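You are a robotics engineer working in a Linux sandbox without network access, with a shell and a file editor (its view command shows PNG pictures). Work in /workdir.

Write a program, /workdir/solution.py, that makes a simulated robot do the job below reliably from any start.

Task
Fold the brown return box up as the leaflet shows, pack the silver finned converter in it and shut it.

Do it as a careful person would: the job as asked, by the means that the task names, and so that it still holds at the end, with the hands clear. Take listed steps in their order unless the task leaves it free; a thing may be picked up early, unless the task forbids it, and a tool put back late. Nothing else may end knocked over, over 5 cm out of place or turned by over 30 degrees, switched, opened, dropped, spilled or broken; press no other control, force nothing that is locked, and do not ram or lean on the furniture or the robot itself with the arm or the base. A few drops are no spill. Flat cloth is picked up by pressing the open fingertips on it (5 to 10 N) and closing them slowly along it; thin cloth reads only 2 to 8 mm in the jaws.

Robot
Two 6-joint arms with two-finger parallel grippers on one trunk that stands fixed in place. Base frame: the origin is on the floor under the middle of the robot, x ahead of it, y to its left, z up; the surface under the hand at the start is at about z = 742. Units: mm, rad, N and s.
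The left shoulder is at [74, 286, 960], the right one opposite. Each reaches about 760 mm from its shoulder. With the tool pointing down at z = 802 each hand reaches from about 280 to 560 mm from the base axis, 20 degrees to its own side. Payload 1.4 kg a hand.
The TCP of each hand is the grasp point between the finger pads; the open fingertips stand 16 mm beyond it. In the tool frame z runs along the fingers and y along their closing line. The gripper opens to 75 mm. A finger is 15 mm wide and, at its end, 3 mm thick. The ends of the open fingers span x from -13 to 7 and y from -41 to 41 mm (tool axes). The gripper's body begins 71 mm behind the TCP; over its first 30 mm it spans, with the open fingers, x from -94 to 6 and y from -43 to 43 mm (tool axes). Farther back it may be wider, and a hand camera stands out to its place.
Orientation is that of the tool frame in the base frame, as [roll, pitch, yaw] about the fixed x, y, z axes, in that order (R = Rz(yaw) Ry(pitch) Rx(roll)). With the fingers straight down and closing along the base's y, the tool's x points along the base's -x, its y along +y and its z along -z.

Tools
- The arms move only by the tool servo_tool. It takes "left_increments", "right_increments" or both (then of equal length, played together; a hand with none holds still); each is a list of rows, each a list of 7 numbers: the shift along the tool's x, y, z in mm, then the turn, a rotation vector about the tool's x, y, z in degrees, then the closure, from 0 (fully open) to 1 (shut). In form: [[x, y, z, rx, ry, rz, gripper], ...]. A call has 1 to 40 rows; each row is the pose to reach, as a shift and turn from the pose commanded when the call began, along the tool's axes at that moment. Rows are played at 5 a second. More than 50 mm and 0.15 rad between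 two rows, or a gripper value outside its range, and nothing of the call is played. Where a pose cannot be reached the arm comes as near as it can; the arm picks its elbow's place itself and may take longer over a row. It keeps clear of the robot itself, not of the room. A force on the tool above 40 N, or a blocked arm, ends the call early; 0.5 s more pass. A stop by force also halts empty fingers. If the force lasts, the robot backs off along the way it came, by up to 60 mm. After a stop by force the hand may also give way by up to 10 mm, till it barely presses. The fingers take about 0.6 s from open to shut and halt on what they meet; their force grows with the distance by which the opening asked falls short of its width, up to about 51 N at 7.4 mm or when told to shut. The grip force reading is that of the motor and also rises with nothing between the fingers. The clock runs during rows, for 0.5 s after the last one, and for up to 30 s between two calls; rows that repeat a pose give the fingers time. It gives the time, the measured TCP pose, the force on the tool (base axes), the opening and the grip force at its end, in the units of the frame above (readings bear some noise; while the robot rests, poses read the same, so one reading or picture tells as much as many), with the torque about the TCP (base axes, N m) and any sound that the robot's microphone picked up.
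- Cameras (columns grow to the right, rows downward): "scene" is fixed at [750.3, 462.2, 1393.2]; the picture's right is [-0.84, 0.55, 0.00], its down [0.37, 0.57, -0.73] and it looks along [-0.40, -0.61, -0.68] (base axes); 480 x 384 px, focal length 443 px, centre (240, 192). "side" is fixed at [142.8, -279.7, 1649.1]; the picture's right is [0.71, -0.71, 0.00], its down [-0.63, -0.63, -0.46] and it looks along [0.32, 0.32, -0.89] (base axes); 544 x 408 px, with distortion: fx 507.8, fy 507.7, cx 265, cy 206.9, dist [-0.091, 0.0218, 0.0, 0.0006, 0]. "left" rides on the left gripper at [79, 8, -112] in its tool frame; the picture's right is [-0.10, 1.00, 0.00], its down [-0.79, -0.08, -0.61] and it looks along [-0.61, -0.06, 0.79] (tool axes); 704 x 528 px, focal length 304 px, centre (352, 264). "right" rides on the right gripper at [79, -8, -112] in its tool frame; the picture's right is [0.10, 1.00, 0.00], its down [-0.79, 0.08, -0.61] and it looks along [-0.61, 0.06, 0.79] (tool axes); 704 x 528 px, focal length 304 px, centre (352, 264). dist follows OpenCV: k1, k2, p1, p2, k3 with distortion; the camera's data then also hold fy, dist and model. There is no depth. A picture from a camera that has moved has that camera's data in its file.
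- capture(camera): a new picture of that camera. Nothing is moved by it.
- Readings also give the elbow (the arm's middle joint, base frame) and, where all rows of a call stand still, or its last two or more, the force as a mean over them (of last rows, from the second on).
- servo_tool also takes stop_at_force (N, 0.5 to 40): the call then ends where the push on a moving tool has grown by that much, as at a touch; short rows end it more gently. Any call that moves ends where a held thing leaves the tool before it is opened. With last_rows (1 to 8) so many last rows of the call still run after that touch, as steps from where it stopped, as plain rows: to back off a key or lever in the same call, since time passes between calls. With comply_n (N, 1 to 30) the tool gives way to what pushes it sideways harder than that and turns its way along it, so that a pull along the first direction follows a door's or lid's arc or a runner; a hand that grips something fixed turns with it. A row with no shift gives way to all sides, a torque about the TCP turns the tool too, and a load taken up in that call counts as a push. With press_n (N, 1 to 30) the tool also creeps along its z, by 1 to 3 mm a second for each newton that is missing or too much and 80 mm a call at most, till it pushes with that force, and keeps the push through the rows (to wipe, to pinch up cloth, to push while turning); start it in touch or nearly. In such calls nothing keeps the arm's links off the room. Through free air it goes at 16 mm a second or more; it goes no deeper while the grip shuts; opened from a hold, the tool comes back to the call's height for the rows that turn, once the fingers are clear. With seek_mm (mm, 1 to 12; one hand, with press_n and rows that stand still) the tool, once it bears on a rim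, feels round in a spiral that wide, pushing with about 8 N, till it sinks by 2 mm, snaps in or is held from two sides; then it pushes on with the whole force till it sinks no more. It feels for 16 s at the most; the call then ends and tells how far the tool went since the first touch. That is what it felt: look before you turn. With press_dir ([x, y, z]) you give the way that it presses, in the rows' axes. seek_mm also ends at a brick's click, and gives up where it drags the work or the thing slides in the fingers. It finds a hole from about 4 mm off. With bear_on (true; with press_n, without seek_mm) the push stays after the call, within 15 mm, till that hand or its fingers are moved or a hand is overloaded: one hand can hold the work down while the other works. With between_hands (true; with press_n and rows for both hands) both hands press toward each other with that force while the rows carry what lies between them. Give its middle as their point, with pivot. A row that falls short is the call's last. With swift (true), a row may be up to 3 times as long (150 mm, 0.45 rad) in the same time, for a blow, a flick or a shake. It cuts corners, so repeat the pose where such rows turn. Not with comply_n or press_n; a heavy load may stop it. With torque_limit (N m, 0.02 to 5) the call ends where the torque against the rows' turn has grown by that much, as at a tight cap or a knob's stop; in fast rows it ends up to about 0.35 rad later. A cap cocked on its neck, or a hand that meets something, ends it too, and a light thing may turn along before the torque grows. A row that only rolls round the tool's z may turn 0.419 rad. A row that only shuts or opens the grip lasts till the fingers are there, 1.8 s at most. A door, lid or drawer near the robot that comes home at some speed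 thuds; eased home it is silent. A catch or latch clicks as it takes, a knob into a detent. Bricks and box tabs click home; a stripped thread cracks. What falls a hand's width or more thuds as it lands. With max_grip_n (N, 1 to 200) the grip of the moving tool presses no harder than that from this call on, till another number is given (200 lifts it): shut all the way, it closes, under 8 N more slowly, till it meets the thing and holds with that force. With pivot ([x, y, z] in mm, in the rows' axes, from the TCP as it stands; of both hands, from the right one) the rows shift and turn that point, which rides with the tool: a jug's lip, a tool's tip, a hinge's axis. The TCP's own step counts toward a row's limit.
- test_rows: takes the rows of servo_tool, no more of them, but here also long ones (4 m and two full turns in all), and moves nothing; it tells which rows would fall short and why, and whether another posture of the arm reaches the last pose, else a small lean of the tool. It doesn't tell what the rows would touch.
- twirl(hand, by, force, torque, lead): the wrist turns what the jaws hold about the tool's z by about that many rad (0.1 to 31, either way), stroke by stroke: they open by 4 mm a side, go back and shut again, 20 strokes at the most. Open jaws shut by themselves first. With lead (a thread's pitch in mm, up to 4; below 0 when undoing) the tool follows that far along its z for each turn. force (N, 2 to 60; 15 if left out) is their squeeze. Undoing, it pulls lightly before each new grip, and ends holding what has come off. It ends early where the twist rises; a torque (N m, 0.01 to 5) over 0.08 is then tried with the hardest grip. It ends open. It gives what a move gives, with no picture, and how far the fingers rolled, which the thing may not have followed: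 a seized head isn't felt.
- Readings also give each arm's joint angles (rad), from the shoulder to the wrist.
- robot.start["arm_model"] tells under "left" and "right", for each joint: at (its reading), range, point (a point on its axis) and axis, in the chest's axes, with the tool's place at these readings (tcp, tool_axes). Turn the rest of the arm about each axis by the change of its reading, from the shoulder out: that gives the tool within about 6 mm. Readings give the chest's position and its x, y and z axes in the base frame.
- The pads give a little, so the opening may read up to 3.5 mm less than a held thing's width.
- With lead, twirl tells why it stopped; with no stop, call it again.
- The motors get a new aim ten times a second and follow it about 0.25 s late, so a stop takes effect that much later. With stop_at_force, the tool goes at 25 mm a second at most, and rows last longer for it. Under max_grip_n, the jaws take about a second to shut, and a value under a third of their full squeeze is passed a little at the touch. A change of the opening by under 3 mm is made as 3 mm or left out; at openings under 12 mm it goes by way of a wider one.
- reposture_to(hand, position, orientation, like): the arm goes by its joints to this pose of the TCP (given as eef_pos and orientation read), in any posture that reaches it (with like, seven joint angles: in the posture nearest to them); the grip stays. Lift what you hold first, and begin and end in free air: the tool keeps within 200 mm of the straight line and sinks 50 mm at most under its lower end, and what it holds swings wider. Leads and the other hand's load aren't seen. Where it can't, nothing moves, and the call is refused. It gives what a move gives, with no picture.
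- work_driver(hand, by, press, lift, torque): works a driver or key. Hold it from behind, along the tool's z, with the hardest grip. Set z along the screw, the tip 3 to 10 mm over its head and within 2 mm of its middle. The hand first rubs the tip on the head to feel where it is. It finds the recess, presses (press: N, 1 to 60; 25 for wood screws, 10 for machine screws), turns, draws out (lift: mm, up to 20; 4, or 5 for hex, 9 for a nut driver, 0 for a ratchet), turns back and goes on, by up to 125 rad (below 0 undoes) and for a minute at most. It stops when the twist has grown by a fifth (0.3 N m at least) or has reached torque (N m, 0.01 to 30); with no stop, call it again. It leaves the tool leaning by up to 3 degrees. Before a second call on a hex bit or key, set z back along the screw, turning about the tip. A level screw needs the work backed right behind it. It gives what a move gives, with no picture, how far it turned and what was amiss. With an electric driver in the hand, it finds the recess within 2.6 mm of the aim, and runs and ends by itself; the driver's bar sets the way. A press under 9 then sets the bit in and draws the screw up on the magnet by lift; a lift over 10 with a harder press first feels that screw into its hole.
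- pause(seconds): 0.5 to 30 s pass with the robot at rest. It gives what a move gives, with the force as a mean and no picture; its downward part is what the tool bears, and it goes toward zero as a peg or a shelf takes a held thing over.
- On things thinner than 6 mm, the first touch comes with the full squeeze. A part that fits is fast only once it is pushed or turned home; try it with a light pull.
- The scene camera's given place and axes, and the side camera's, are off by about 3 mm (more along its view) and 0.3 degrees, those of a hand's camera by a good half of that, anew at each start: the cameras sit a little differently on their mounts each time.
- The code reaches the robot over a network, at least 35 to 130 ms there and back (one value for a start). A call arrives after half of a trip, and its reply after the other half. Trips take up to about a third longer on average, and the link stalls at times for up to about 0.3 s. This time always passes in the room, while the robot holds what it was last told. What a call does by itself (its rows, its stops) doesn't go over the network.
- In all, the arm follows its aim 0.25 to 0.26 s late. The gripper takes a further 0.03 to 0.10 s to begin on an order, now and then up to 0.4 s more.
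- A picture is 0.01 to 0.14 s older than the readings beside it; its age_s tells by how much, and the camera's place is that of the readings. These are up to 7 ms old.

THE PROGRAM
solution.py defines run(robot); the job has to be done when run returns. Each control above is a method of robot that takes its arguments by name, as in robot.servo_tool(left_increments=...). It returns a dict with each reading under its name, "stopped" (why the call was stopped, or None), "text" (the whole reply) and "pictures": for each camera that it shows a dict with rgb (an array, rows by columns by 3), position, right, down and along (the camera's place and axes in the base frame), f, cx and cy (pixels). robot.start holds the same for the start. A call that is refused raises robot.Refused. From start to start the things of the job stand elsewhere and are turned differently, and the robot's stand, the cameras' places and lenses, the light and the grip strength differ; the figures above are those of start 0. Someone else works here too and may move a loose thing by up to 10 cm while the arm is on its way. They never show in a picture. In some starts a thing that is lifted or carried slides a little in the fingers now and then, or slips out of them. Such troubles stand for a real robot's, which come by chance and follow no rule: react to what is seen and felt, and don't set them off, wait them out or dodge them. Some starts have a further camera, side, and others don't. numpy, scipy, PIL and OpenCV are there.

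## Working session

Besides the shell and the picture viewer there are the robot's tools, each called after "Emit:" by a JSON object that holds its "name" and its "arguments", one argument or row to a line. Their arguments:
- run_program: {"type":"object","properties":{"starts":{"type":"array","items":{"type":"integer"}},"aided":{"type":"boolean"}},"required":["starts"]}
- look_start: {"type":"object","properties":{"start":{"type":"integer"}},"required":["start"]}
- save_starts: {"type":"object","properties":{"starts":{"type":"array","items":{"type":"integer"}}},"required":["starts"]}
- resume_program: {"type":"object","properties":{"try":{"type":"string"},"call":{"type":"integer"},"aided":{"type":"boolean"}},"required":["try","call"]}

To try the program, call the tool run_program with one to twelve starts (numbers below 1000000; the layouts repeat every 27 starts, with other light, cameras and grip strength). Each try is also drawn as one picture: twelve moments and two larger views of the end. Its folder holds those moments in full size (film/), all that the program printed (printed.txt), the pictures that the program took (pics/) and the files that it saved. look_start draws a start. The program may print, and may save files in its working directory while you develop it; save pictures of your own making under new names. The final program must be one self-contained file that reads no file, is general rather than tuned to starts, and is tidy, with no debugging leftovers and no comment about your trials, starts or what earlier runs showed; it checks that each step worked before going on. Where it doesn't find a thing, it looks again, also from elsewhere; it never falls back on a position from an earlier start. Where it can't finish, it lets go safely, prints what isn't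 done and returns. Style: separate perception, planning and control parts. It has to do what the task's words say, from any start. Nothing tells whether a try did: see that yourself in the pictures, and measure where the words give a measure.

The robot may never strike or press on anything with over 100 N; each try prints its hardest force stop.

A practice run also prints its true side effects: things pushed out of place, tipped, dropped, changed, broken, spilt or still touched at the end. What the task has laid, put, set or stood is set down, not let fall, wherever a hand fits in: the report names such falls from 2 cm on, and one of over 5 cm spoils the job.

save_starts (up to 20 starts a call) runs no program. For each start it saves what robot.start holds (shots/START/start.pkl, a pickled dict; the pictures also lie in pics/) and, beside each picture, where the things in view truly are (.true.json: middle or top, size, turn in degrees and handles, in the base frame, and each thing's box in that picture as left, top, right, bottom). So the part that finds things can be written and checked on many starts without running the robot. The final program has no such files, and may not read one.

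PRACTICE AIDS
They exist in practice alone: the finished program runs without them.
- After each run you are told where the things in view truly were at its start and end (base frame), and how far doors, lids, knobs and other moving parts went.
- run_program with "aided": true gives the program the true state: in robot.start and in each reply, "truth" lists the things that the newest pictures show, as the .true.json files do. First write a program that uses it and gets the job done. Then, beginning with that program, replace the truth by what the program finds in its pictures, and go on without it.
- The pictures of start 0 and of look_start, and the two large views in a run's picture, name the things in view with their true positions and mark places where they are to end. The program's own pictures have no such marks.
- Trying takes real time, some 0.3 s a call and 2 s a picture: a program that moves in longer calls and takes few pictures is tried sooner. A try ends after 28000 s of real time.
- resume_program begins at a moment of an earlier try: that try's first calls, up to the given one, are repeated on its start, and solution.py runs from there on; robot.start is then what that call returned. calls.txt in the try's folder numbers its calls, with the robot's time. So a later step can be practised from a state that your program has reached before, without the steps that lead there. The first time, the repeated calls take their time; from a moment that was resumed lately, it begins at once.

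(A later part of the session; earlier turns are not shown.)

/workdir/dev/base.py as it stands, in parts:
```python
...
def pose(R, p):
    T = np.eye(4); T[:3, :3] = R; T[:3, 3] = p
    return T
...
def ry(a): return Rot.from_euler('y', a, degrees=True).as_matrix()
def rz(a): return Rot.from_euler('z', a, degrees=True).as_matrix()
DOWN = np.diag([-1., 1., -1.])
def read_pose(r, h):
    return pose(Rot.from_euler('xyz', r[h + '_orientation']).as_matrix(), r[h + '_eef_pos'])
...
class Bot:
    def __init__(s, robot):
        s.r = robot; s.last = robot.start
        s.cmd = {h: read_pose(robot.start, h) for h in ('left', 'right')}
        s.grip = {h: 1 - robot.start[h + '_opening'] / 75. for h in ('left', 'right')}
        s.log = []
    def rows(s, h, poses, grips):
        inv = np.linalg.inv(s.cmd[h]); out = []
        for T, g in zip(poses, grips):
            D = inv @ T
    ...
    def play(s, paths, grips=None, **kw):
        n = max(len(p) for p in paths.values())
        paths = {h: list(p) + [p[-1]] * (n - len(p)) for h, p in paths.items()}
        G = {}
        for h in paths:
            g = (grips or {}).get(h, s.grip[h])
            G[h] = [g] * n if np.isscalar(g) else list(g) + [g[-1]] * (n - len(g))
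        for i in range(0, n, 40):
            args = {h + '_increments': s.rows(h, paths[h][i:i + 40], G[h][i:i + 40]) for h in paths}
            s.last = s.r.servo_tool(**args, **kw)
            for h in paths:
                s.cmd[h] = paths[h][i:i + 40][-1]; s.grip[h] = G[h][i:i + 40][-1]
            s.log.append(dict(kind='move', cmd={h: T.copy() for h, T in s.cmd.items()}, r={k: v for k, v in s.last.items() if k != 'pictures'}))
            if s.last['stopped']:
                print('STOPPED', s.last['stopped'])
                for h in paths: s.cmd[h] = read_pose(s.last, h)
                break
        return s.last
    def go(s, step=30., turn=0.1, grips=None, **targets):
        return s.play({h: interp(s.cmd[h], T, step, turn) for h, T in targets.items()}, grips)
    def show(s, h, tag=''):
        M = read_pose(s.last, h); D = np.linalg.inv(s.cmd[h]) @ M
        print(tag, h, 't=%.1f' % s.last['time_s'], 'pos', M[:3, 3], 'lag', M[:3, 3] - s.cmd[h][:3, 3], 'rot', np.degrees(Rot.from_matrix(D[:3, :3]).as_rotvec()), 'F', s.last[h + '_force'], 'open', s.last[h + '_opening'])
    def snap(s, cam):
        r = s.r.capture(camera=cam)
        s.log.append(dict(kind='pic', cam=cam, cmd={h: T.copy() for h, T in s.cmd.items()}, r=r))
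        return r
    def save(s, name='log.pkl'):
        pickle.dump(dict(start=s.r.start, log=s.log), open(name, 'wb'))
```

View /workdir/runs/003_start0/film.png

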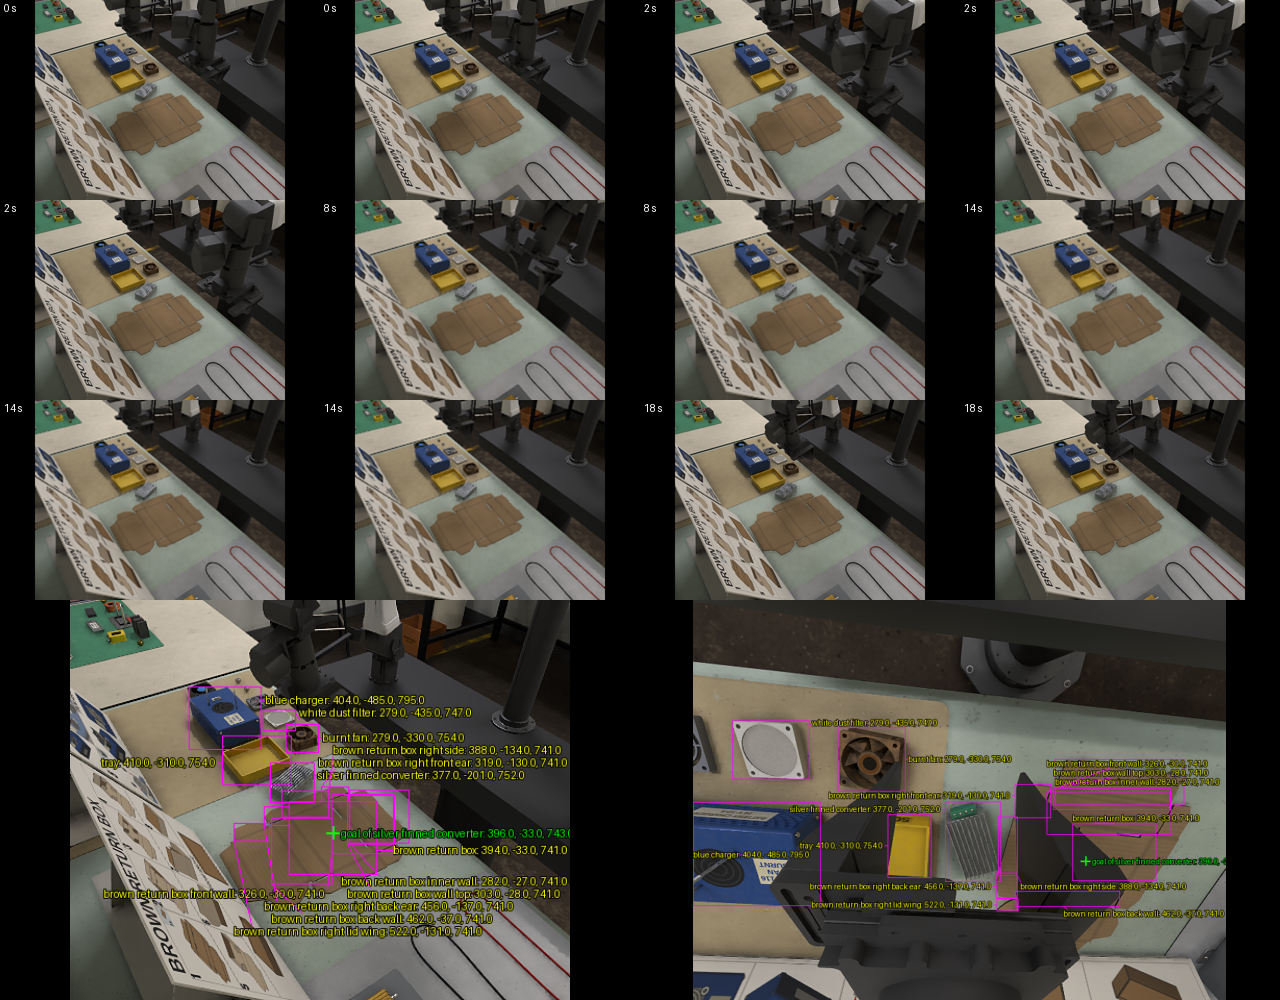

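```bash
cd /workdir; cat > dev/kin.py <<'EOF'
import numpy as np
from scipy.spatial.transform import Rotation as Rot

def rodrigues(k, a):
    K = np.array([[0, -k[2], k[1]], [k[2], 0, -k[0]], [-k[1], k[0], 0]])
    return np.eye(3) + np.sin(a) * K + (1 - np.cos(a)) * K @ K

def rotvec(R):
    w = np.array([R[2, 1] - R[1, 2], R[0, 2] - R[2, 0], R[1, 0] - R[0, 1]]) / 2
    s, c = np.linalg.norm(w), (np.trace(R) - 1) / 2
    if c < -0.9: return Rot.from_matrix(R).as_rotvec()
    return w if s < 1e-9 else w / s * np.arctan2(s, c)

class Chain:
    JOINTS = [0, 1, 3, 4, 5, 6]
    def __init__(s, start, h):
        m = start['arm_model'][h]; J = s.JOINTS
        C = np.array(start['chest axes']).T; c = np.array(start['chest position'])
        s.at = np.array(m['at'])[J]
        s.lo, s.hi = np.array(m['range'])[J].T
        s.point = np.array(m['point'])[J] @ C.T + c
        ax = np.array(m['axis'])[J] @ C.T
        s.axis = ax / np.linalg.norm(ax, axis=1)[:, None]
        U, _, V = np.linalg.svd(C @ np.array(m['tool_axes']).T)
        s.tool = np.eye(4); s.tool[:3, :3] = U @ V; s.tool[:3, 3] = C @ np.array(m['tcp']) + c
    def frames(s, q):
        R, t = np.eye(3), np.zeros(3); P, A = [], []
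        for p, k, a in zip(s.point, s.axis, q - s.at):
            P.append(R @ p + t); A.append(R @ k)
            Q = rodrigues(k, a)
            t = t + R @ (p - Q @ p); R = R @ Q
        T = np.eye(4); T[:3, :3] = R @ s.tool[:3, :3]; T[:3, 3] = R @ s.tool[:3, 3] + t
        return T, np.array(P), np.array(A)
    def fk(s, q): return s.frames(q)[0]
    def jac(s, q):
        T, P, A = s.frames(q)
        return T, np.vstack([np.cross(A, T[:3, 3] - P).T, A.T])
    def ik(s, T, q, margin=0.0, iters=40):
        q = np.array(q, float); W = np.array([1, 1, 1, 200, 200, 200.])
        for _ in range(iters):
            M, J = s.jac(q)
            e = np.r_[T[:3, 3] - M[:3, 3], rotvec(T[:3, :3] @ M[:3, :3].T)] * W
            if np.linalg.norm(e) < 0.02: break
            J = J * W[:, None]
            d = np.linalg.solve(J.T @ J + 25 * np.eye(6), J.T @ e)
            q = np.clip(q + d / max(1, np.abs(d).max() / 0.4), s.lo + margin, s.hi - margin)
        return q, np.linalg.norm(e)
EOF
cat > /tmp/t.py <<'EOF'
import sys; sys.path.insert(0,'dev')
from base import *; from kin import *
D=pickle.load(open('runs/003_start0/log.pkl','rb'))
for h in ['left','right']:
    c=Chain(D['start'],h)
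    T,P,A=c.frames(np.zeros(6)); print(P,A,T)
    for e in D['log']:
        if e['kind']=='move':
            q=np.array(e['r'][h+'_joint angles'])[c.JOINTS]; T=c.fk(q); M=read_pose(e['r'],h)
            print(h,q,T[:3,3]-M[:3,3],np.degrees(rotvec(T[:3,:3]@M[:3,:3].T)))
EOF
python3 /tmp/t.py
```

```text
[[  60.    300.    919.1 ]
 [  80.01  299.96  960.  ]
 [  80.01  300.   1224.  ]
 [  19.96  299.98 1468.96]
 [ -19.52  299.95 1543.02]
 [  19.96  264.71 1543.01]] [[ 0.  0. -1.]
 [-0.  1.  0.]
 [-0.  1.  0.]
 [-0.  1. -0.]
 [-1. -0. -0.]
 [-0.  1. -0.]] [[   1.      0.      0.     63.91]
 [   0.      0.     -1.    133.69]
 [  -0.      1.      0.   1543.06]
 [   0.      0.      0.      1.  ]]
left [0.31 0.22 1.59 1.33 1.57 0.31] [ 0.29 -0.06 -0.11] [ 0.04 -0.02 -0.02]
left [0.48 0.65 1.16 1.51 1.46 0.47] [ 0.34  0.19 -0.13] [-0.02 -0.02  0.12]
left [0.48 0.68 1.13 1.51 1.47 0.46] [ 0.19  0.05 -0.07] [-0.03 -0.01 -0.05]
left [0.69 0.26 1.93 1.12 1.43 0.68] [-0.22  0.01  0.02] [-0.01 -0.   -0.05]
left [ 0.62 -0.    1.75  0.94  1.88  0.55] [0.02 0.39 0.23] [-0.01 -0.01  0.12]
left [0.84 0.26 1.43 1.05 1.97 0.76] [-0.   -0.29  0.4 ] [-0.02 -0.1   0.04]
left [ 0.41 -0.15  1.89  0.88  1.78  0.35] [-0.06 -0.2   0.77] [-0.08 -0.07 -0.14]
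left [-0.48 -0.48  2.03  1.33  1.43 -0.46] [ 0.1  -0.14  0.35] [ 0.03 -0.    0.02]
left [-0.48 -0.48  2.03  1.32  1.43 -0.46] [ 0.1  -0.39 -0.17] [-0.1   0.05 -0.13]
left [-0.48 -0.48  2.03  1.32  1.43 -0.46] [ 0.42 -0.23  0.37] [-0.05 -0.05 -0.13]
left [-0.48 -0.48  2.03  1.33  1.43 -0.46] [ 0.06 -0.04  0.35] [-0.08 -0.   -0.01]
[[  60.   -300.    919.1 ]
 [  80.04 -300.02  960.  ]
 [  79.96 -299.94 1224.03]
 [  19.99 -299.99 1469.04]
 [ -19.53 -300.01 1543.03]
 [  19.91 -264.69 1543.  ]] [[ 0.  0.  1.]
 [-0.  1.  0.]
 [-0.  1. -0.]
 [-0.  1. -0.]
 [ 1.  0. -0.]
 [-0.  1. -0.]] [[   1.     -0.     -0.     63.93]
 [   0.     -0.      1.   -133.66]
 [  -0.     -1.     -0.   1543.06]
 [   0.      0.      0.      1.  ]]
right [0.06 0.17 1.66 1.32 1.57 0.06] [-0.01  0.04  0.09] [-0.01 -0.01  0.02]
right [0.06 0.17 1.66 1.32 1.57 0.06] [-0.01  0.04 -0.01] [-0.01 -0.01  0.02]
right [0.06 0.17 1.66 1.32 1.57 0.06] [-0.11  0.04 -0.01] [-0.01 -0.01  0.02]
right [0.06 0.17 1.66 1.32 1.57 0.06] [-0.11  0.04 -0.11] [-0.01  0.1  -0.03]
right [0.06 0.17 1.66 1.32 1.57 0.06] [0.03 0.05 0.1 ] [-0.01  0.04 -0.03]
right [0.06 0.17 1.66 1.32 1.57 0.06] [0.03 0.15 0.  ] [-0.01  0.04 -0.03]
right [0.06 0.17 1.66 1.32 1.57 0.06] [0.03 0.05 0.  ] [-0.01  0.04 -0.03]
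right [0.06 0.17 1.66 1.32 1.57 0.06] [-0.09  0.05  0.15] [-0.   -0.01 -0.03]
right [0.36 0.64 1.24 1.52 1.47 0.35] [-0.06 -0.12 -0.05] [0.05 0.03 0.02]
right [0.35 0.67 1.2  1.53 1.48 0.33] [-0.   -0.1  -0.38] [ 0.04 -0.03  0.04]
right [0.22 0.25 2.03 1.14 1.5  0.21] [-0.42 -0.25 -0.13] [-0.    0.09 -0.11]
```

```bash
cd /workdir; cat > dev/geo.py <<'EOF'
import json,numpy as np,collections
np.set_printoptions(precision=2,suppress=True)
def truth(s):
    T={}
    for c in ['scene','left','right','side']:
        for t in json.load(open(f'shots/{s}/pics/000_{c}.true.json'))['things']: T[t['name']]=t
    return T
S=[truth(s) for s in range(40)]
poses=[[*T['brown return box']['centre'][:2],np.radians(T['brown return box']['yaw']+90)] for T in S]
def pts(T):
    o={}
    for n,t in T.items():
        if n.startswith('brown'):
            for k in ['centre','pivot','top']:
                if k in t:o[n[16:]+':'+k]=t[k][:2]
            for i,hd in enumerate(t.get('handles',[])): o[n[16:]+':h%d'%i]=hd[:2]
    return o
for it in range(5):
    acc=collections.defaultdict(list)
    for T,(x,y,a) in zip(S,poses):
        R=np.array([[np.cos(a),-np.sin(a)],[np.sin(a),np.cos(a)]])
        for k,p in pts(T).items(): acc[k].append(R.T@(np.array(p)-[x,y]))
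    M={k:np.mean(v,0) for k,v in acc.items()}
    for i,T in enumerate(S):
        P=pts(T); A=np.array([M[k] for k in P]);B=np.array([P[k] for k in P])
        H=(A-A.mean(0)).T@(B-B.mean(0)); a=np.arctan2(H[0,1]-H[1,0],H[0,0]+H[1,1])
        R=np.array([[np.cos(a),-np.sin(a)],[np.sin(a),np.cos(a)]]); poses[i]=[*(B.mean(0)-R@A.mean(0)),a]
for k in sorted(M): print(k,M[k],np.std(acc[k],0),len(acc[k]))
json.dump(poses,open('dev/trueposes.json','w'))
for s,T in enumerate(S[:27]):
    print(s,np.array(poses[s])*[1,1,57.3],{n[:10]:t['centre'][:2] for n,t in T.items() if n in('tray','burnt fan','blue charger','black test lead')})
EOF
python3 dev/geo.py; python3 -c "
import cv2,numpy as np
ims=[cv2.imread(f'/workdir/runs/003_start0/pics/{n}.png') for n in ['007_left','014_left','016_left','022_right']]
cv2.imwrite('/workdir/v/a.png',np.vstack([np.hstack(ims[:2]),np.hstack(ims[2:])]))"
```

```text
 back wall:centre [68.3  -0.01] [0.31 0.3 ] 36
 back wall:pivot [49.08  0.02] [0.31 0.27] 36
 front wall:centre [-68.27   0.  ] [0.24 0.28] 40
 front wall:pivot [-49.02   0.02] [0.23 0.31] 40
 inner wall:centre [-112.73   -0.03] [0.3  0.25] 36
 inner wall:h0 [-123.08    0.07] [0.25 0.26] 36
 inner wall:pivot [-94.     0.09] [0.25 0.3 ] 36
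 inside:top [1.73 0.03] [0.27 0.32] 40
 left back ear:centre [ 67.56 100.16] [0.24 0.23] 38
 left back ear:h0 [83.24 92.45] [0.26 0.32] 38
 left back ear:pivot [ 45.75 101.19] [0.27 0.27] 38
 left front ear:centre [-69.3  100.49] [0.28 0.29] 40
 left front ear:h0 [-86.79  92.58] [0.27 0.25] 40
 left front ear:pivot [-45.62 101.21] [0.28 0.27] 40
 left lid wing:centre [133.48  90.14] [0.29 0.3 ] 28
 left lid wing:h0 [141.97  98.83] [0.28 0.26] 28
 left lid wing:pivot [131.44  76.96] [0.29 0.26] 28
 left side:centre [  0.08 100.64] [0.27 0.29] 40
 left side:pivot [ 0.14 81.5 ] [0.28 0.31] 40
 lid flap:centre [190.07  -0.14] [0.2 0.3] 2
 lid flap:h0 [197.01  -0.08] [0.05 0.1 ] 2
 lid flap:pivot [175.06  -0.21] [0.05 0.21] 2
 lid:centre [131.3   -0.03] [0.25 0.27] 14
 lid:pivot [87.09 -0.09] [0.25 0.29] 14
 right back ear:centre [  67.31 -100.31] [0.19 0.26] 16
 right back ear:h0 [ 83.11 -96.22] [0.28 0.26] 16
 right back ear:pivot [  45.51 -101.22] [0.3  0.24] 16
 right front ear:centre [ -69.43 -100.44] [0.26 0.2 ] 27
 right front ear:h0 [-86.76 -96.29] [0.35 0.28] 27
 right front ear:pivot [ -45.77 -101.11] [0.18 0.29] 27
 right lid wing:centre [133.38 -90.19] [0.3  0.14] 8
 right lid wing:h0 [141.81 -99.01] [0.34 0.24] 8
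 right lid wing:pivot [131.3  -77.16] [0.32 0.22] 8
 right side:centre [  -0.09 -100.66] [0.27 0.3 ] 26
 right side:pivot [ -0.06 -81.49] [0.33 0.26] 26
 wall top:centre [-90.78   0.2 ] [0.25 0.29] 39
 wall top:pivot [-87.06   0.05] [0.27 0.28] 39
:centre [-0. -0.] [0.24 0.31] 40
0 [394.07 -33.42  -3.13] {'burnt fan': [279.0, -330.0], 'tray': [410.0, -310.0], 'blue charg': [404.0, -485.0]}
1 [385.82  92.38  12.59] {'burnt fan': [279.0, -280.0], 'tray': [410.0, -260.0]}
2 [389.88 116.4   14.47] {'burnt fan': [329.0, -229.0], 'tray': [460.0, -210.0]}
3 [421.35  76.12  -9.83] {'blue charg': [404.0, -385.0]}
4 [383.69 168.38  22.66] {'blue charg': [355.0, -335.0], 'black test': [344.0, 473.0]}
5 [381.11  97.21   9.54] {'blue charg': [455.0, -385.0]}
6 [495.58 117.97 -31.12] {'burnt fan': [379.0, -180.0], 'tray': [509.0, -160.0], 'blue charg': [504.0, -335.0]}
7 [312.8   52.86   6.51] {'burnt fan': [279.0, -279.0]}
8 [362.07 137.49  10.3 ] {'blue charg': [355.0, -385.0], 'black test': [344.0, 423.0]}
9 [383.95  87.32  -1.86] {'burnt fan': [329.0, -230.0], 'tray': [460.0, -210.0]}
10 [322.55  93.97  -9.46] {'blue charg': [355.0, -385.0], 'burnt fan': [229.0, -229.0]}
11 [425.91  80.39  -1.95] {'blue charg': [404.0, -435.0], 'burnt fan': [279.0, -280.0], 'black test': [395.0, 373.0]}
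12 [310.1  162.63  25.53] {'burnt fan': [229.0, -180.0], 'tray': [360.0, -160.0]}
13 [301.37 135.22 -13.55] {'blue charg': [355.0, -385.0]}
14 [395.21 136.8   27.93] {'burnt fan': [229.0, -179.0], 'tray': [360.0, -160.0]}
15 [405.12 108.65  -6.84] {'burnt fan': [329.0, -230.0], 'tray': [460.0, -210.0]}
16 [393.75  74.78  24.93] {'blue charg': [405.0, -385.0]}
17 [380.33 137.43  29.42] {'burnt fan': [229.0, -180.0], 'tray': [360.0, -160.0]}
18 [364.22  98.94 -19.38] {'blue charg': [454.0, -385.0]}
19 [326.66 122.64   5.58] {'tray': [360.0, -210.0], 'burnt fan': [229.0, -230.0]}
20 [334.42 123.88 -37.93] {'black test': [345.0, 423.0], 'burnt fan': [229.0, -230.0], 'tray': [360.0, -210.0]}
21 [266.98 136.79  -3.4 ] {'burnt fan': [229.0, -180.0], 'tray': [360.0, -160.0]}
22 [327.1  199.13  -3.74] {'blue charg': [354.0, -335.0], 'black test': [345.0, 473.0], 'burnt fan': [229.0, -180.0]}
23 [328.69 136.81   2.9 ] {'blue charg': [404.0, -335.0]}
24 [335.38 163.4   30.02] {'blue charg': [404.0, -335.0]}
25 [390.08  10.51 -12.08] {'burnt fan': [329.0, -280.0], 'tray': [460.0, -260.0]}
26 [395.54 201.54 -31.23] {'blue charg': [355.0, -285.0]}
```

View /workdir/v/a.png

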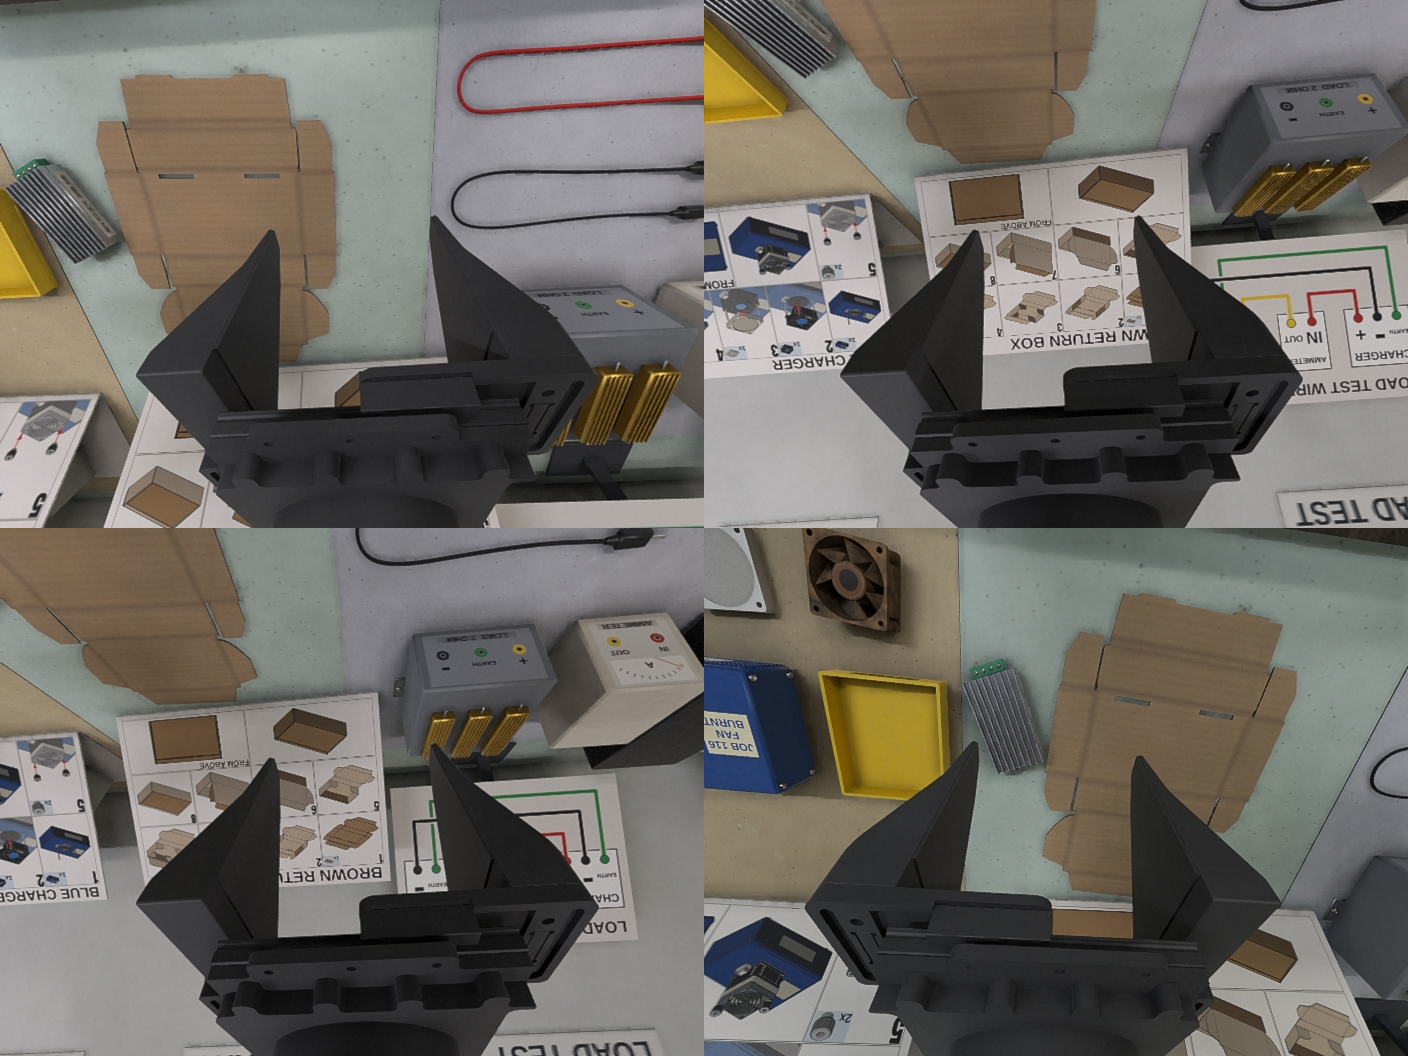

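```bash
cd /workdir; cat > /tmp/t.py <<'EOF'
import sys; sys.path.insert(0,'dev')
from base import *; from kin import *
st=pickle.load(open('shots/0/start.pkl','rb'))
c=Chain(st,'left')
def reach(T):
    az=np.arctan2(300-T[1,3],T[0,3]-60)
    best=None
    for q0 in ([az,0.8,1.4,0.9,1.57,0],):
        q,e=c.ik(T,np.array(q0),iters=60)
        if e<0.5: return q
    return None
# reach radius as function of tilt (outward +) for roll 0, 90
for roll in (0,90):
  for z in (760,800,860,950):
    s=f'roll {roll} z {z}: '
    for tilt in (-30,-15,0,15,30,45,60,75):
        rs=[r for r in range(100,800,10) if reach(pose(ry(-tilt)@rz(roll)@DOWN,[60+r,300,z])) is not None]
        s+=f' {tilt}:{(rs[0],rs[-1]) if rs else None}'
    print(s)
EOF
python3 /tmp/t.py
```

```text
roll 0 z 760:  -30:(100, 350) -15:(100, 420) 0:(100, 490) 15:(120, 550) 30:(190, 610) 45:(250, 670) 60:(320, 720) 75:(460, 740)
roll 0 z 800:  -30:(100, 340) -15:(100, 420) 0:(100, 480) 15:(100, 540) 30:(150, 610) 45:(240, 670) 60:(300, 720) 75:(420, 750)
roll 0 z 860:  -30:(100, 300) -15:(100, 390) 0:(100, 470) 15:(100, 530) 30:(100, 600) 45:(130, 660) 60:(270, 710) 75:(330, 750)
roll 0 z 950:  -30:(100, 170) -15:(100, 300) 0:(100, 410) 15:(100, 500) 30:(100, 560) 45:(100, 630) 60:(160, 700) 75:(220, 740)
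roll 90 z 760:  -30:(100, 380) -15:(100, 460) 0:(100, 530) 15:(160, 590) 30:(220, 650) 45:(270, 700) 60:(100, 730) 75:(100, 740)
roll 90 z 800:  -30:(100, 360) -15:(100, 450) 0:(100, 520) 15:(110, 590) 30:(200, 650) 45:(270, 700) 60:(100, 740) 75:(100, 750)
roll 90 z 860:  -30:(100, 320) -15:(100, 420) 0:(100, 510) 15:(100, 580) 30:(100, 640) 45:(100, 700) 60:(100, 740) 75:(100, 760)
roll 90 z 950:  -30:None -15:(100, 320) 0:(100, 450) 15:(100, 540) 30:(100, 610) 45:(120, 670) 60:(140, 730) 75:(150, 760)
```

```bash
cd /workdir; python3 - <<'EOF'
s=open('dev/base.py').read()
s=s.replace("        s.log = []\n","""        s.log = []
        s.chain = {h: Chain(robot.start, h) for h in ('left', 'right')}
        s.q = {h: np.array(robot.start[h + '_joint angles'])[Chain.JOINTS] for h in ('left', 'right')}
""",1)
s=s.replace("        G = {}\n","""        G = {}
        for h in paths:
            q = s.q[h]
            for k, T in enumerate(paths[h]):
                q, e = s.chain[h].ik(T, q, 0.01)
                if e > 0.5: raise RuntimeError('unreachable %s row %d of %d err %.1f q %s p %s' % (h, k, n, e, q, T[:3, 3]))
""",1)
s=s.replace("            if s.last['stopped']:","""            for h in paths: s.q[h] = np.array(s.last[h + '_joint angles'])[Chain.JOINTS]
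            for l in s.last['text'].split('\\n'):
                if not l.startswith(('time_s', 'left_', 'right_', 'chest', 'left joints', 'right joints')): print('  NOTE', l)
            if s.last['stopped']:""",1)
s=s.replace("cmd={h: T.copy() for h, T in s.cmd.items()}, r=r))","cmd={h: T.copy() for h, T in s.cmd.items()}, r=r, last={k: v for k, v in s.last.items() if k != 'pictures'}))")
s+='''
def tool(az, tilt, roll=0.):
    return rz(az) @ ry(-tilt) @ rz(roll) @ DOWN
'''
open('dev/base.py','w').write(s)
EOF
cat > dev/e1.py <<'EOF'
def run(robot):
    b = Bot(robot)
    b.go(left=pose(DOWN, [330, 200, 950]), right=pose(DOWN, [330, -330, 950]))
    for R, p in [(tool(-35, -10), [350, 20, 830]), (tool(-35, -5), [400, -20, 800]), (tool(-35, 10), [520, -60, 800]), (tool(0, 10), [500, -40, 800]), (tool(0, 25), [560, -40, 900]), (tool(0, 25), [560, 50, 900]),(tool(0, 25), [560, -120, 900]), (tool(0, 0), [330, 20, 790]), (tool(0, 0), [400, 60, 780])]:
        b.go(left=pose(R, p)); b.show('left'); b.snap('left')
    b.go(left=pose(tool(0, 0), [330, 200, 900]))
    for g in (0.33, 0.66, 1.0, 0.0):
        b.go(left=b.cmd['left'], grips={'left': g}); b.show('left'); b.snap('left')
    # look at the right gripper with the left camera
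    b.go(right=pose(tool(0, 0), [330, -100, 850]))
    b.go(left=pose(tool(-90, 45), [330, 60, 900])); b.snap('left')
    b.go(right=pose(tool(0, 0, 45), [330, -100, 850])); b.snap('left')
    b.go(right=pose(tool(0, 0, 90), [330, -100, 850])); b.snap('left')
    b.go(right=pose(tool(0, 0, 90), [330, -100, 850]), grips={'right': 1.0}); b.snap('left')
    b.save()
EOF
cat > /tmp/fake.py <<'EOF'
import pickle,sys
class Fake:
    def __init__(s,n): s.start=pickle.load(open(f'/workdir/shots/{n}/start.pkl','rb'))
    def capture(s,camera): return dict(pictures={camera:s.start['pictures'][camera]},truth=[])
    def servo_tool(s,**k):
        return s.start
exec(open('/workdir/solution.py').read())
_p=Bot.play
def play(s,paths,grips=None,**kw):
    q0=dict(s.q); r=_p(s,paths,grips,**kw)
    for h in s.q:
        q=q0[h]
        for T in paths.get(h,[]): q,e=s.chain[h].ik(T,q)
        s.q[h]=q
    return r
Bot.play=play; Bot.save=lambda s:None; Bot.show=lambda s,h,tag='':print(h,s.q[h])
run(Fake(int(sys.argv[1])))
EOF
cat dev/kin.py dev/base.py dev/e1.py > solution.py; python3 /tmp/fake.py 0
```

```text
left [0.74 0.98 1.02 1.31 1.55 0.13]Traceback (most recent call last):
  File "/tmp/fake.py", line 17, in <module>
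    run(Fake(int(sys.argv[1])))
    ~~~^^^^^^^^^^^^^^^^^^^^^^^^
  File "<string>", line 124, in run
  File "<string>", line 107, in go
  File "/tmp/fake.py", line 10, in play
    q0=dict(s.q); r=_p(s,paths,grips,**kw)
                    ~~^^^^^^^^^^^^^^^^^^^^
  File "<string>", line 88, in play
RuntimeError: unreachable left row 2 of 3 err 9.3 q [0.74 1.42 0.26 1.53 1.56 0.13] p [400. -20. 800.]
```

```bash
cd /workdir; sed -i 's/(tool(-35, -5), \[400, -20, 800\]), (tool(-35, 10), \[520, -60, 800\]), (tool(0, 10), \[500, -40, 800\]), (tool(0, 25), \[560, -40, 900\]), (tool(0, 25), \[560, 50, 900\]),(tool(0, 25), \[560, -120, 900\])/(tool(-35, 5), [400, -20, 800]), (tool(-35, 30), [520, -40, 800]), (tool(-25, 45), [560, -40, 880]), (tool(-25, 45), [560, 40, 880]), (tool(-25, 55), [560, -100, 900]),(tool(-25, 30), [400, 20, 850])/' dev/e1.py; cat dev/kin.py dev/base.py dev/e1.py > solution.py; python3 /tmp/fake.py 0
```

```text
left [0.74 0.98 1.02 1.31 1.55 0.13]
left [0.75 1.01 1.03 1.02 1.58 0.14]
left [0.64 1.03 1.04 0.54 1.58 0.02]
left [0.62 0.86 1.15 0.35 1.7  0.13]
left [0.49 0.68 1.46 0.21 1.61 0.04]
left [0.72 0.9  1.12 0.19 1.81 0.17]
left [0.72 0.46 1.83 0.35 1.71 0.24]
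left [0.73 0.75 1.57 0.82 1.57 0.73]
left [0.56 0.89 1.36 0.89 1.57 0.56]
left [0.31 0.26 1.85 1.03 1.57 0.31]
left [0.31 0.26 1.85 1.03 1.57 0.31]
left [0.31 0.26 1.85 1.03 1.57 0.31]
left [0.31 0.26 1.85 1.03 1.57 0.31]
```

Emit:
{"name": "run_program", "arguments": {
  "starts": [0],
  "aided": true
}}

```text
start 0: the program ran to its end; ended at 36 s after 37 calls; force stops 0; side effects: none; picture: runs/004_start0/film.png
truly, at the start (base frame, mm): brown return box middle [394.0, -33.0, 741.0], turned -93.0 degrees; silver finned converter middle [377.0, -201.0, 752.0], turned -158.0 degrees; brown return box inside top [396.0, -33.0, 743.0], turned -93.0 degrees; burnt fan middle [279.0, -330.0, 754.0], turned -96.0 degrees; brown return box left front ear middle [330.0, 71.0, 741.0], turned to -0.0 degrees (shut 90.0, open 0.0); tray middle [410.0, -310.0, 754.0], turned -90.0 degrees; brown return box inner wall middle [282.0, -27.0, 741.0], turned to 0.0 degrees (shut 90.0, open 0.0); brown return box wall top middle [303.0, -28.0, 741.0], turned to -0.0 degrees (shut 90.0, open 0.0); brown return box front wall middle [326.0, -30.0, 741.0], turned to -0.0 degrees (shut 90.0, open 0.0); brown return box left side middle [400.0, 67.0, 741.0], turned to 0.0 degrees (shut 90.0, open 0.0); brown return box right front ear middle [319.0, -130.0, 741.0], turned to -0.0 degrees (shut 90.0, open 0.0); brown return box right side middle [388.0, -134.0, 741.0], turned to 0.0 degrees (shut 90.0, open 0.0); white dust filter middle [279.0, -435.0, 747.0], turned -87.0 degrees; brown return box right back ear middle [456.0, -137.0, 741.0], turned to 0.0 degrees (shut 90.0, open 0.0); blue charger middle [404.0, -485.0, 795.0], turned -90.0 degrees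; brown return box left back ear middle [467.0, 63.0, 741.0], turned to 0.0 degrees (shut 90.0, open 0.0)
truly, at the end (base frame, mm): brown return box middle [394.0, -33.0, 741.0], turned -93.0 degrees; silver finned converter middle [377.0, -201.0, 752.0], turned -158.0 degrees; brown return box inside top [396.0, -33.0, 743.0], turned -93.0 degrees; brown return box right front ear middle [319.0, -130.0, 741.0], turned to -0.0 degrees (shut 90.0, open 0.0); brown return box right side middle [388.0, -134.0, 741.0], turned to 0.0 degrees (shut 90.0, open 0.0); brown return box front wall middle [326.0, -30.0, 741.0], turned to -0.0 degrees (shut 90.0, open 0.0); brown return box wall top middle [303.0, -28.0, 741.0], turned to -0.0 degrees (shut 90.0, open 0.0); brown return box inner wall middle [282.0, -27.0, 741.0], turned to 0.0 degrees (shut 90.0, open 0.0); brown return box left front ear middle [330.0, 71.0, 741.0], turned to -0.0 degrees (shut 90.0, open 0.0); brown return box left side middle [400.0, 67.0, 741.0], turned to 0.0 degrees (shut 90.0, open 0.0); brown return box right back ear middle [456.0, -137.0, 741.0], turned to 0.0 degrees (shut 90.0, open 0.0); brown return box back wall middle [462.0, -37.0, 741.0], turned to 0.0 degrees (shut 90.0, open 0.0); brown return box left back ear middle [467.0, 63.0, 741.0], turned to 0.0 degrees (shut 90.0, open 0.0); brown return box right lid wing middle [522.0, -131.0, 741.0], turned to 0.0 degrees (shut 90.0, open 0.0); brown return box lid middle [525.0, -41.0, 741.0], turned to 0.0 degrees (shut 90.0, open 0.0); tray middle [410.0, -310.0, 754.0], turned -90.0 degrees
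truly, parts that move: brown return box left front ear turns from 90 (shut) to 0 (open) degrees: -0 at the start, -0 to -0 on the way, -0 at the end; brown return box inner wall turns from 90 (shut) to 0 (open) degrees: 0 at the start, 0 to 0 on the way, 0 at the end; brown return box wall top turns from 90 (shut) to 0 (open) degrees: -0 at the start, -0 to -0 on the way, -0 at the end; brown return box front wall turns from 90 (shut) to 0 (open) degrees: -0 at the start, -0 to -0 on the way, -0 at the end; brown return box left side turns from 90 (shut) to 0 (open) degrees: 0 at the start, 0 to 0 on the way, 0 at the end; brown return box right front ear turns from 90 (shut) to 0 (open) degrees: -0 at the start, -0 to -0 on the way, -0 at the end; brown return box right side turns from 90 (shut) to 0 (open) degrees: 0 at the start, 0 to 0 on the way, 0 at the end; brown return box right back ear turns from 90 (shut) to 0 (open) degrees: 0 at the start, 0 to 0 on the way, 0 at the end
 left t=4.1 pos [350.2  20.6 833.1] lag [0.2 0.6 3.1] rot [-0.01 -0.26 -0.47] F [-5.8, 5.8, -0.3] open 74.9
 left t=5.5 pos [399.6 -19.  804.7] lag [-0.4  1.   4.7] rot [ 0.2   0.07 -0.07] F [5.5, -4.3, -0.1] open 74.9
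 left t=7.1 pos [517.5 -39.6 801.1] lag [-2.5  0.4  1.1] rot [-0.33  0.72  0.09] F [-7.9, 5.6, 0.2] open 74.9
 left t=8.6 pos [556.9 -42.3 875.9] lag [-3.1 -2.3 -4.1] rot [0.26 0.71 0.3 ] F [-1.9, 1.4, -0.6] open 74.9
 left t=9.9 pos [558.7  38.  877.2] lag [-1.3 -2.  -2.8] rot [-0.18  0.42 -0.15] F [4.5, -3.0, 0.0] open 74.9
 left t=11.6 pos [558.9 -98.6 902.4] lag [-1.1  1.4  2.4] rot [ 0.27 -0.18  0.17] F [-6.4, 6.5, -0.3] open 74.9
 left t=13.6 pos [399.7  17.4 849.7] lag [-0.3 -2.6 -0.3] rot [ 0.12 -0.2   0.36] F [4.1, -3.5, -1.2] open 74.9
 left t=15.7 pos [329.5  18.5 790. ] lag [-0.5 -1.5  0. ] rot [ 0.21 -0.23  0.38] F [-2.4, 1.6, 1.3] open 74.9
 left t=17.0 pos [400.9  59.3 780.4] lag [ 0.9 -0.7  0.4] rot [-0.09 -0.29  0.09] F [-6.1, 2.2, 1.3] open 74.9
 left t=20.0 pos [331.  200.5 898.8] lag [ 1.   0.5 -1.2] rot [-0.49  0.06  0.09] F [1.5, -0.8, -0.3] open 50.2
 left t=21.1 pos [330.3 200.2 899.7] lag [ 0.3  0.2 -0.3] rot [-0.21 -0.11  0.03] F [1.6, -1.2, 0.6] open 26.1
 left t=22.1 pos [330.  200.6 899.8] lag [ 0.   0.6 -0.2] rot [ 0.02 -0.   -0.03] F [0.0, -0.9, -0.2] open 0.0
 left t=23.4 pos [329.5 199.9 899.8] lag [-0.5 -0.1 -0.2] rot [-0.09 -0.    0.21] F [1.0, -1.2, -0.4] open 74.6
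```

```bash
cd /workdir; ls runs/004_start0/pics | grep png | tr '\n' ' '; cat > dev/mont.py <<'EOF'
import sys,cv2,numpy as np,glob
# usage: mont.py out cols scale files...
out,cols,sc=sys.argv[1],int(sys.argv[2]),float(sys.argv[3])
ims=[]
for f in sys.argv[4:]:
    im=cv2.imread(f); im=cv2.resize(im,None,fx=sc,fy=sc,interpolation=cv2.INTER_AREA if sc<1 else cv2.INTER_CUBIC)
    cv2.putText(im,f.split('/')[-1][:-4],(4,16),0,0.55,(0,255,255),1,cv2.LINE_AA); ims.append(im)
H=max(i.shape[0] for i in ims);W=max(i.shape[1] for i in ims)
ims=[cv2.copyMakeBorder(i,0,H-i.shape[0],0,W-i.shape[1],0) for i in ims]
while len(ims)%cols: ims.append(np.zeros_like(ims[0]))
cv2.imwrite(out,np.vstack([np.hstack(ims[i:i+cols]) for i in range(0,len(ims),cols)]))
EOF
cd runs/004_start0/pics; F=($(ls 0*_left.png | tail -n +2)); python3 /workdir/dev/mont.py /workdir/v/a.png 2 1 ${F[0]} ${F[2]} ${F[3]} ${F[7]};  python3 /workdir/dev/mont.py /workdir/v/b.png 2 1 ${F[@]:13:4}
```

```text
000_left.png 000_right.png 000_scene.png 000_side.png 003_left.png 006_left.png 008_left.png 010_left.png 012_left.png 015_left.png 017_left.png 019_left.png 022_left.png 025_left.png 027_left.png 030_left.png 032_left.png 036_left.png 038_left.png 040_left.png 043_left.png 
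```

View /workdir/v/a.png

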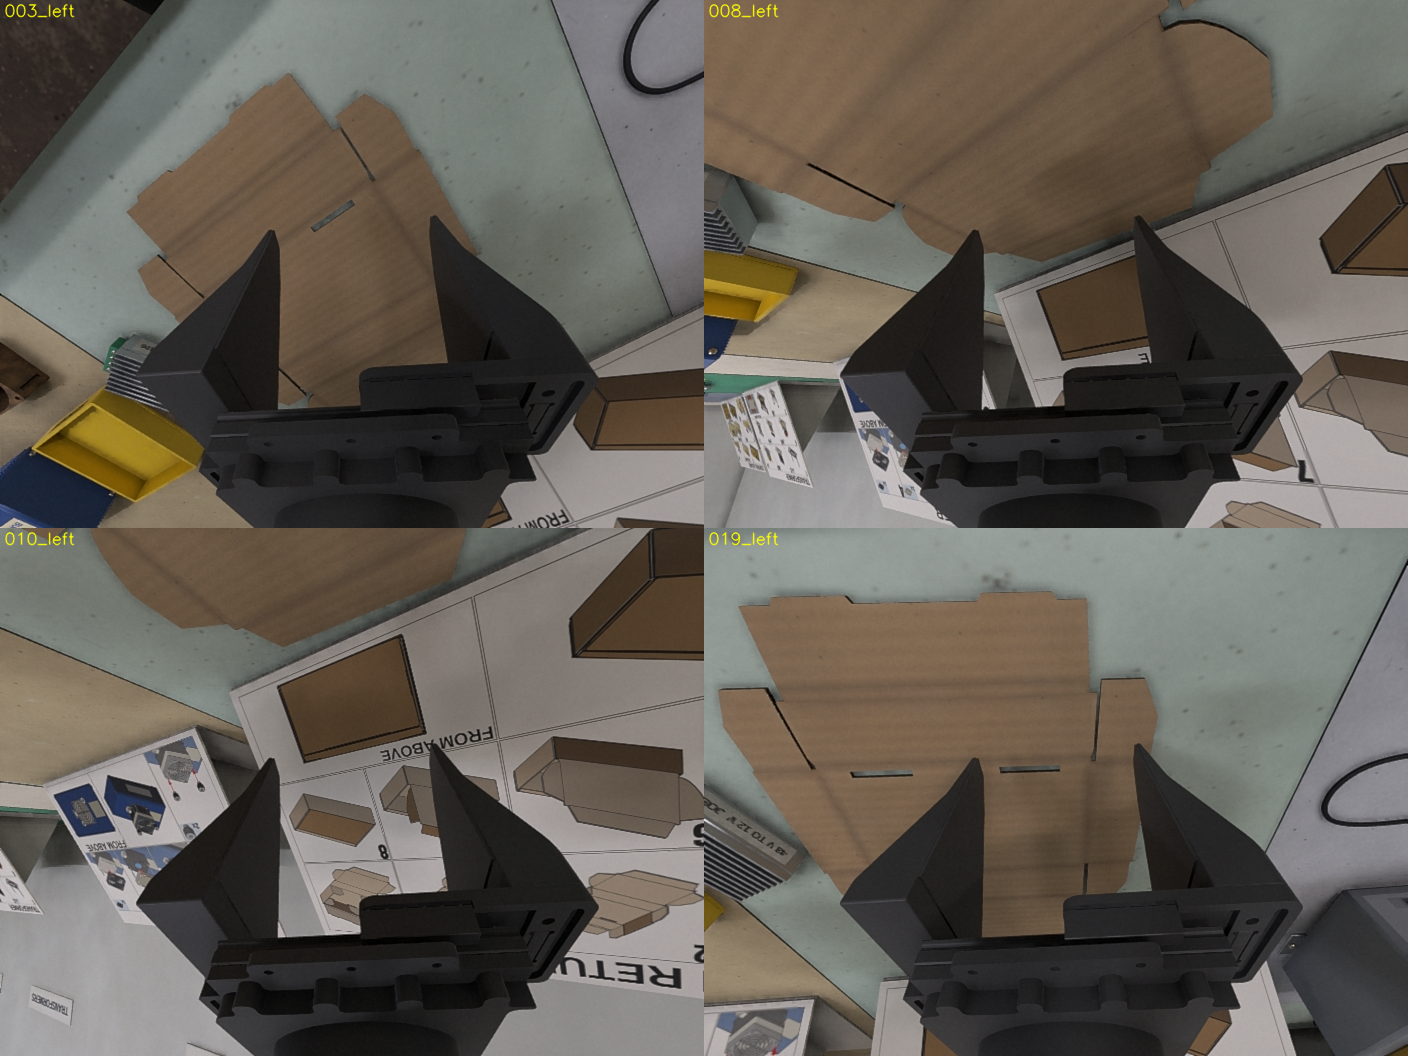

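View /workdir/v/b.png

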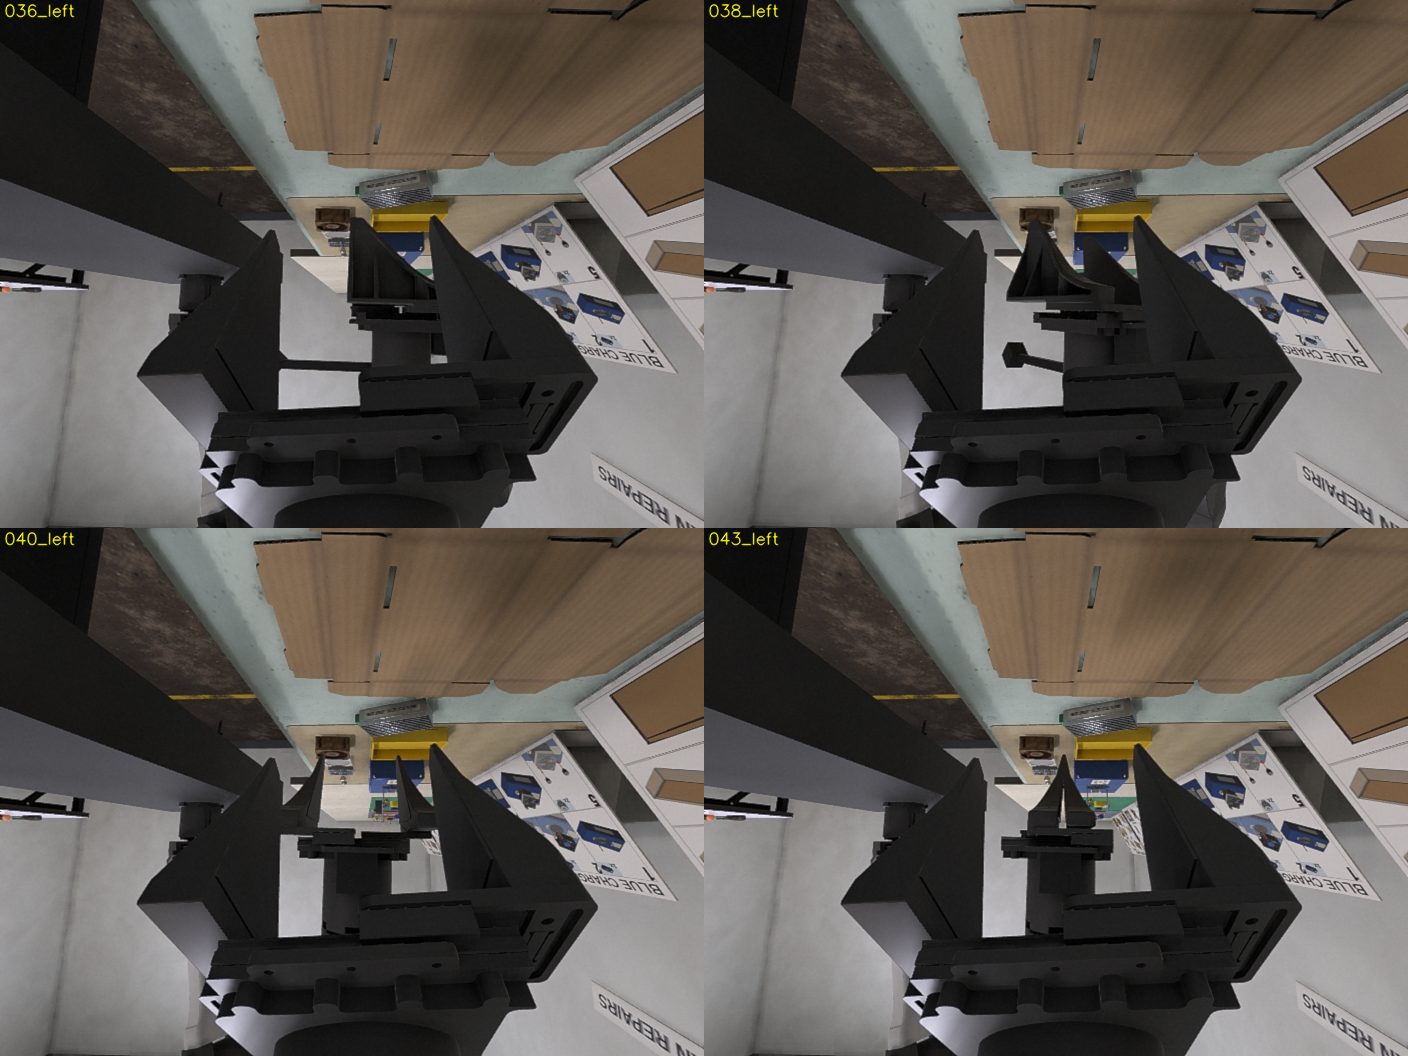

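```bash
cd /workdir; python3 -c "
import cv2,numpy as np
o=[]
for n,(x0,x1) in [('036',(330,460)),('038',(290,450)),('043',(280,430))]:
    im=cv2.imread(f'runs/004_start0/pics/{n}_left.png')[205:345,x0:x1]
    im=(255*(im/255.)**0.55).astype(np.uint8)
    o.append(cv2.resize(im,None,fx=3.6,fy=3.6,interpolation=cv2.INTER_CUBIC)[::-1])
cv2.imwrite('v/a.png',np.hstack(o))
o=[]
for n in ['025','030','032']:
    im=cv2.imread(f'runs/004_start0/pics/{n}_left.png')[190:440,200:520]
    im=(255*(im/255.)**0.55).astype(np.uint8)
    o.append(cv2.resize(im,None,fx=1.6,fy=1.6,interpolation=cv2.INTER_CUBIC))
cv2.imwrite('v/b.png',np.hstack(o))
"
```

```text
(no output)
```

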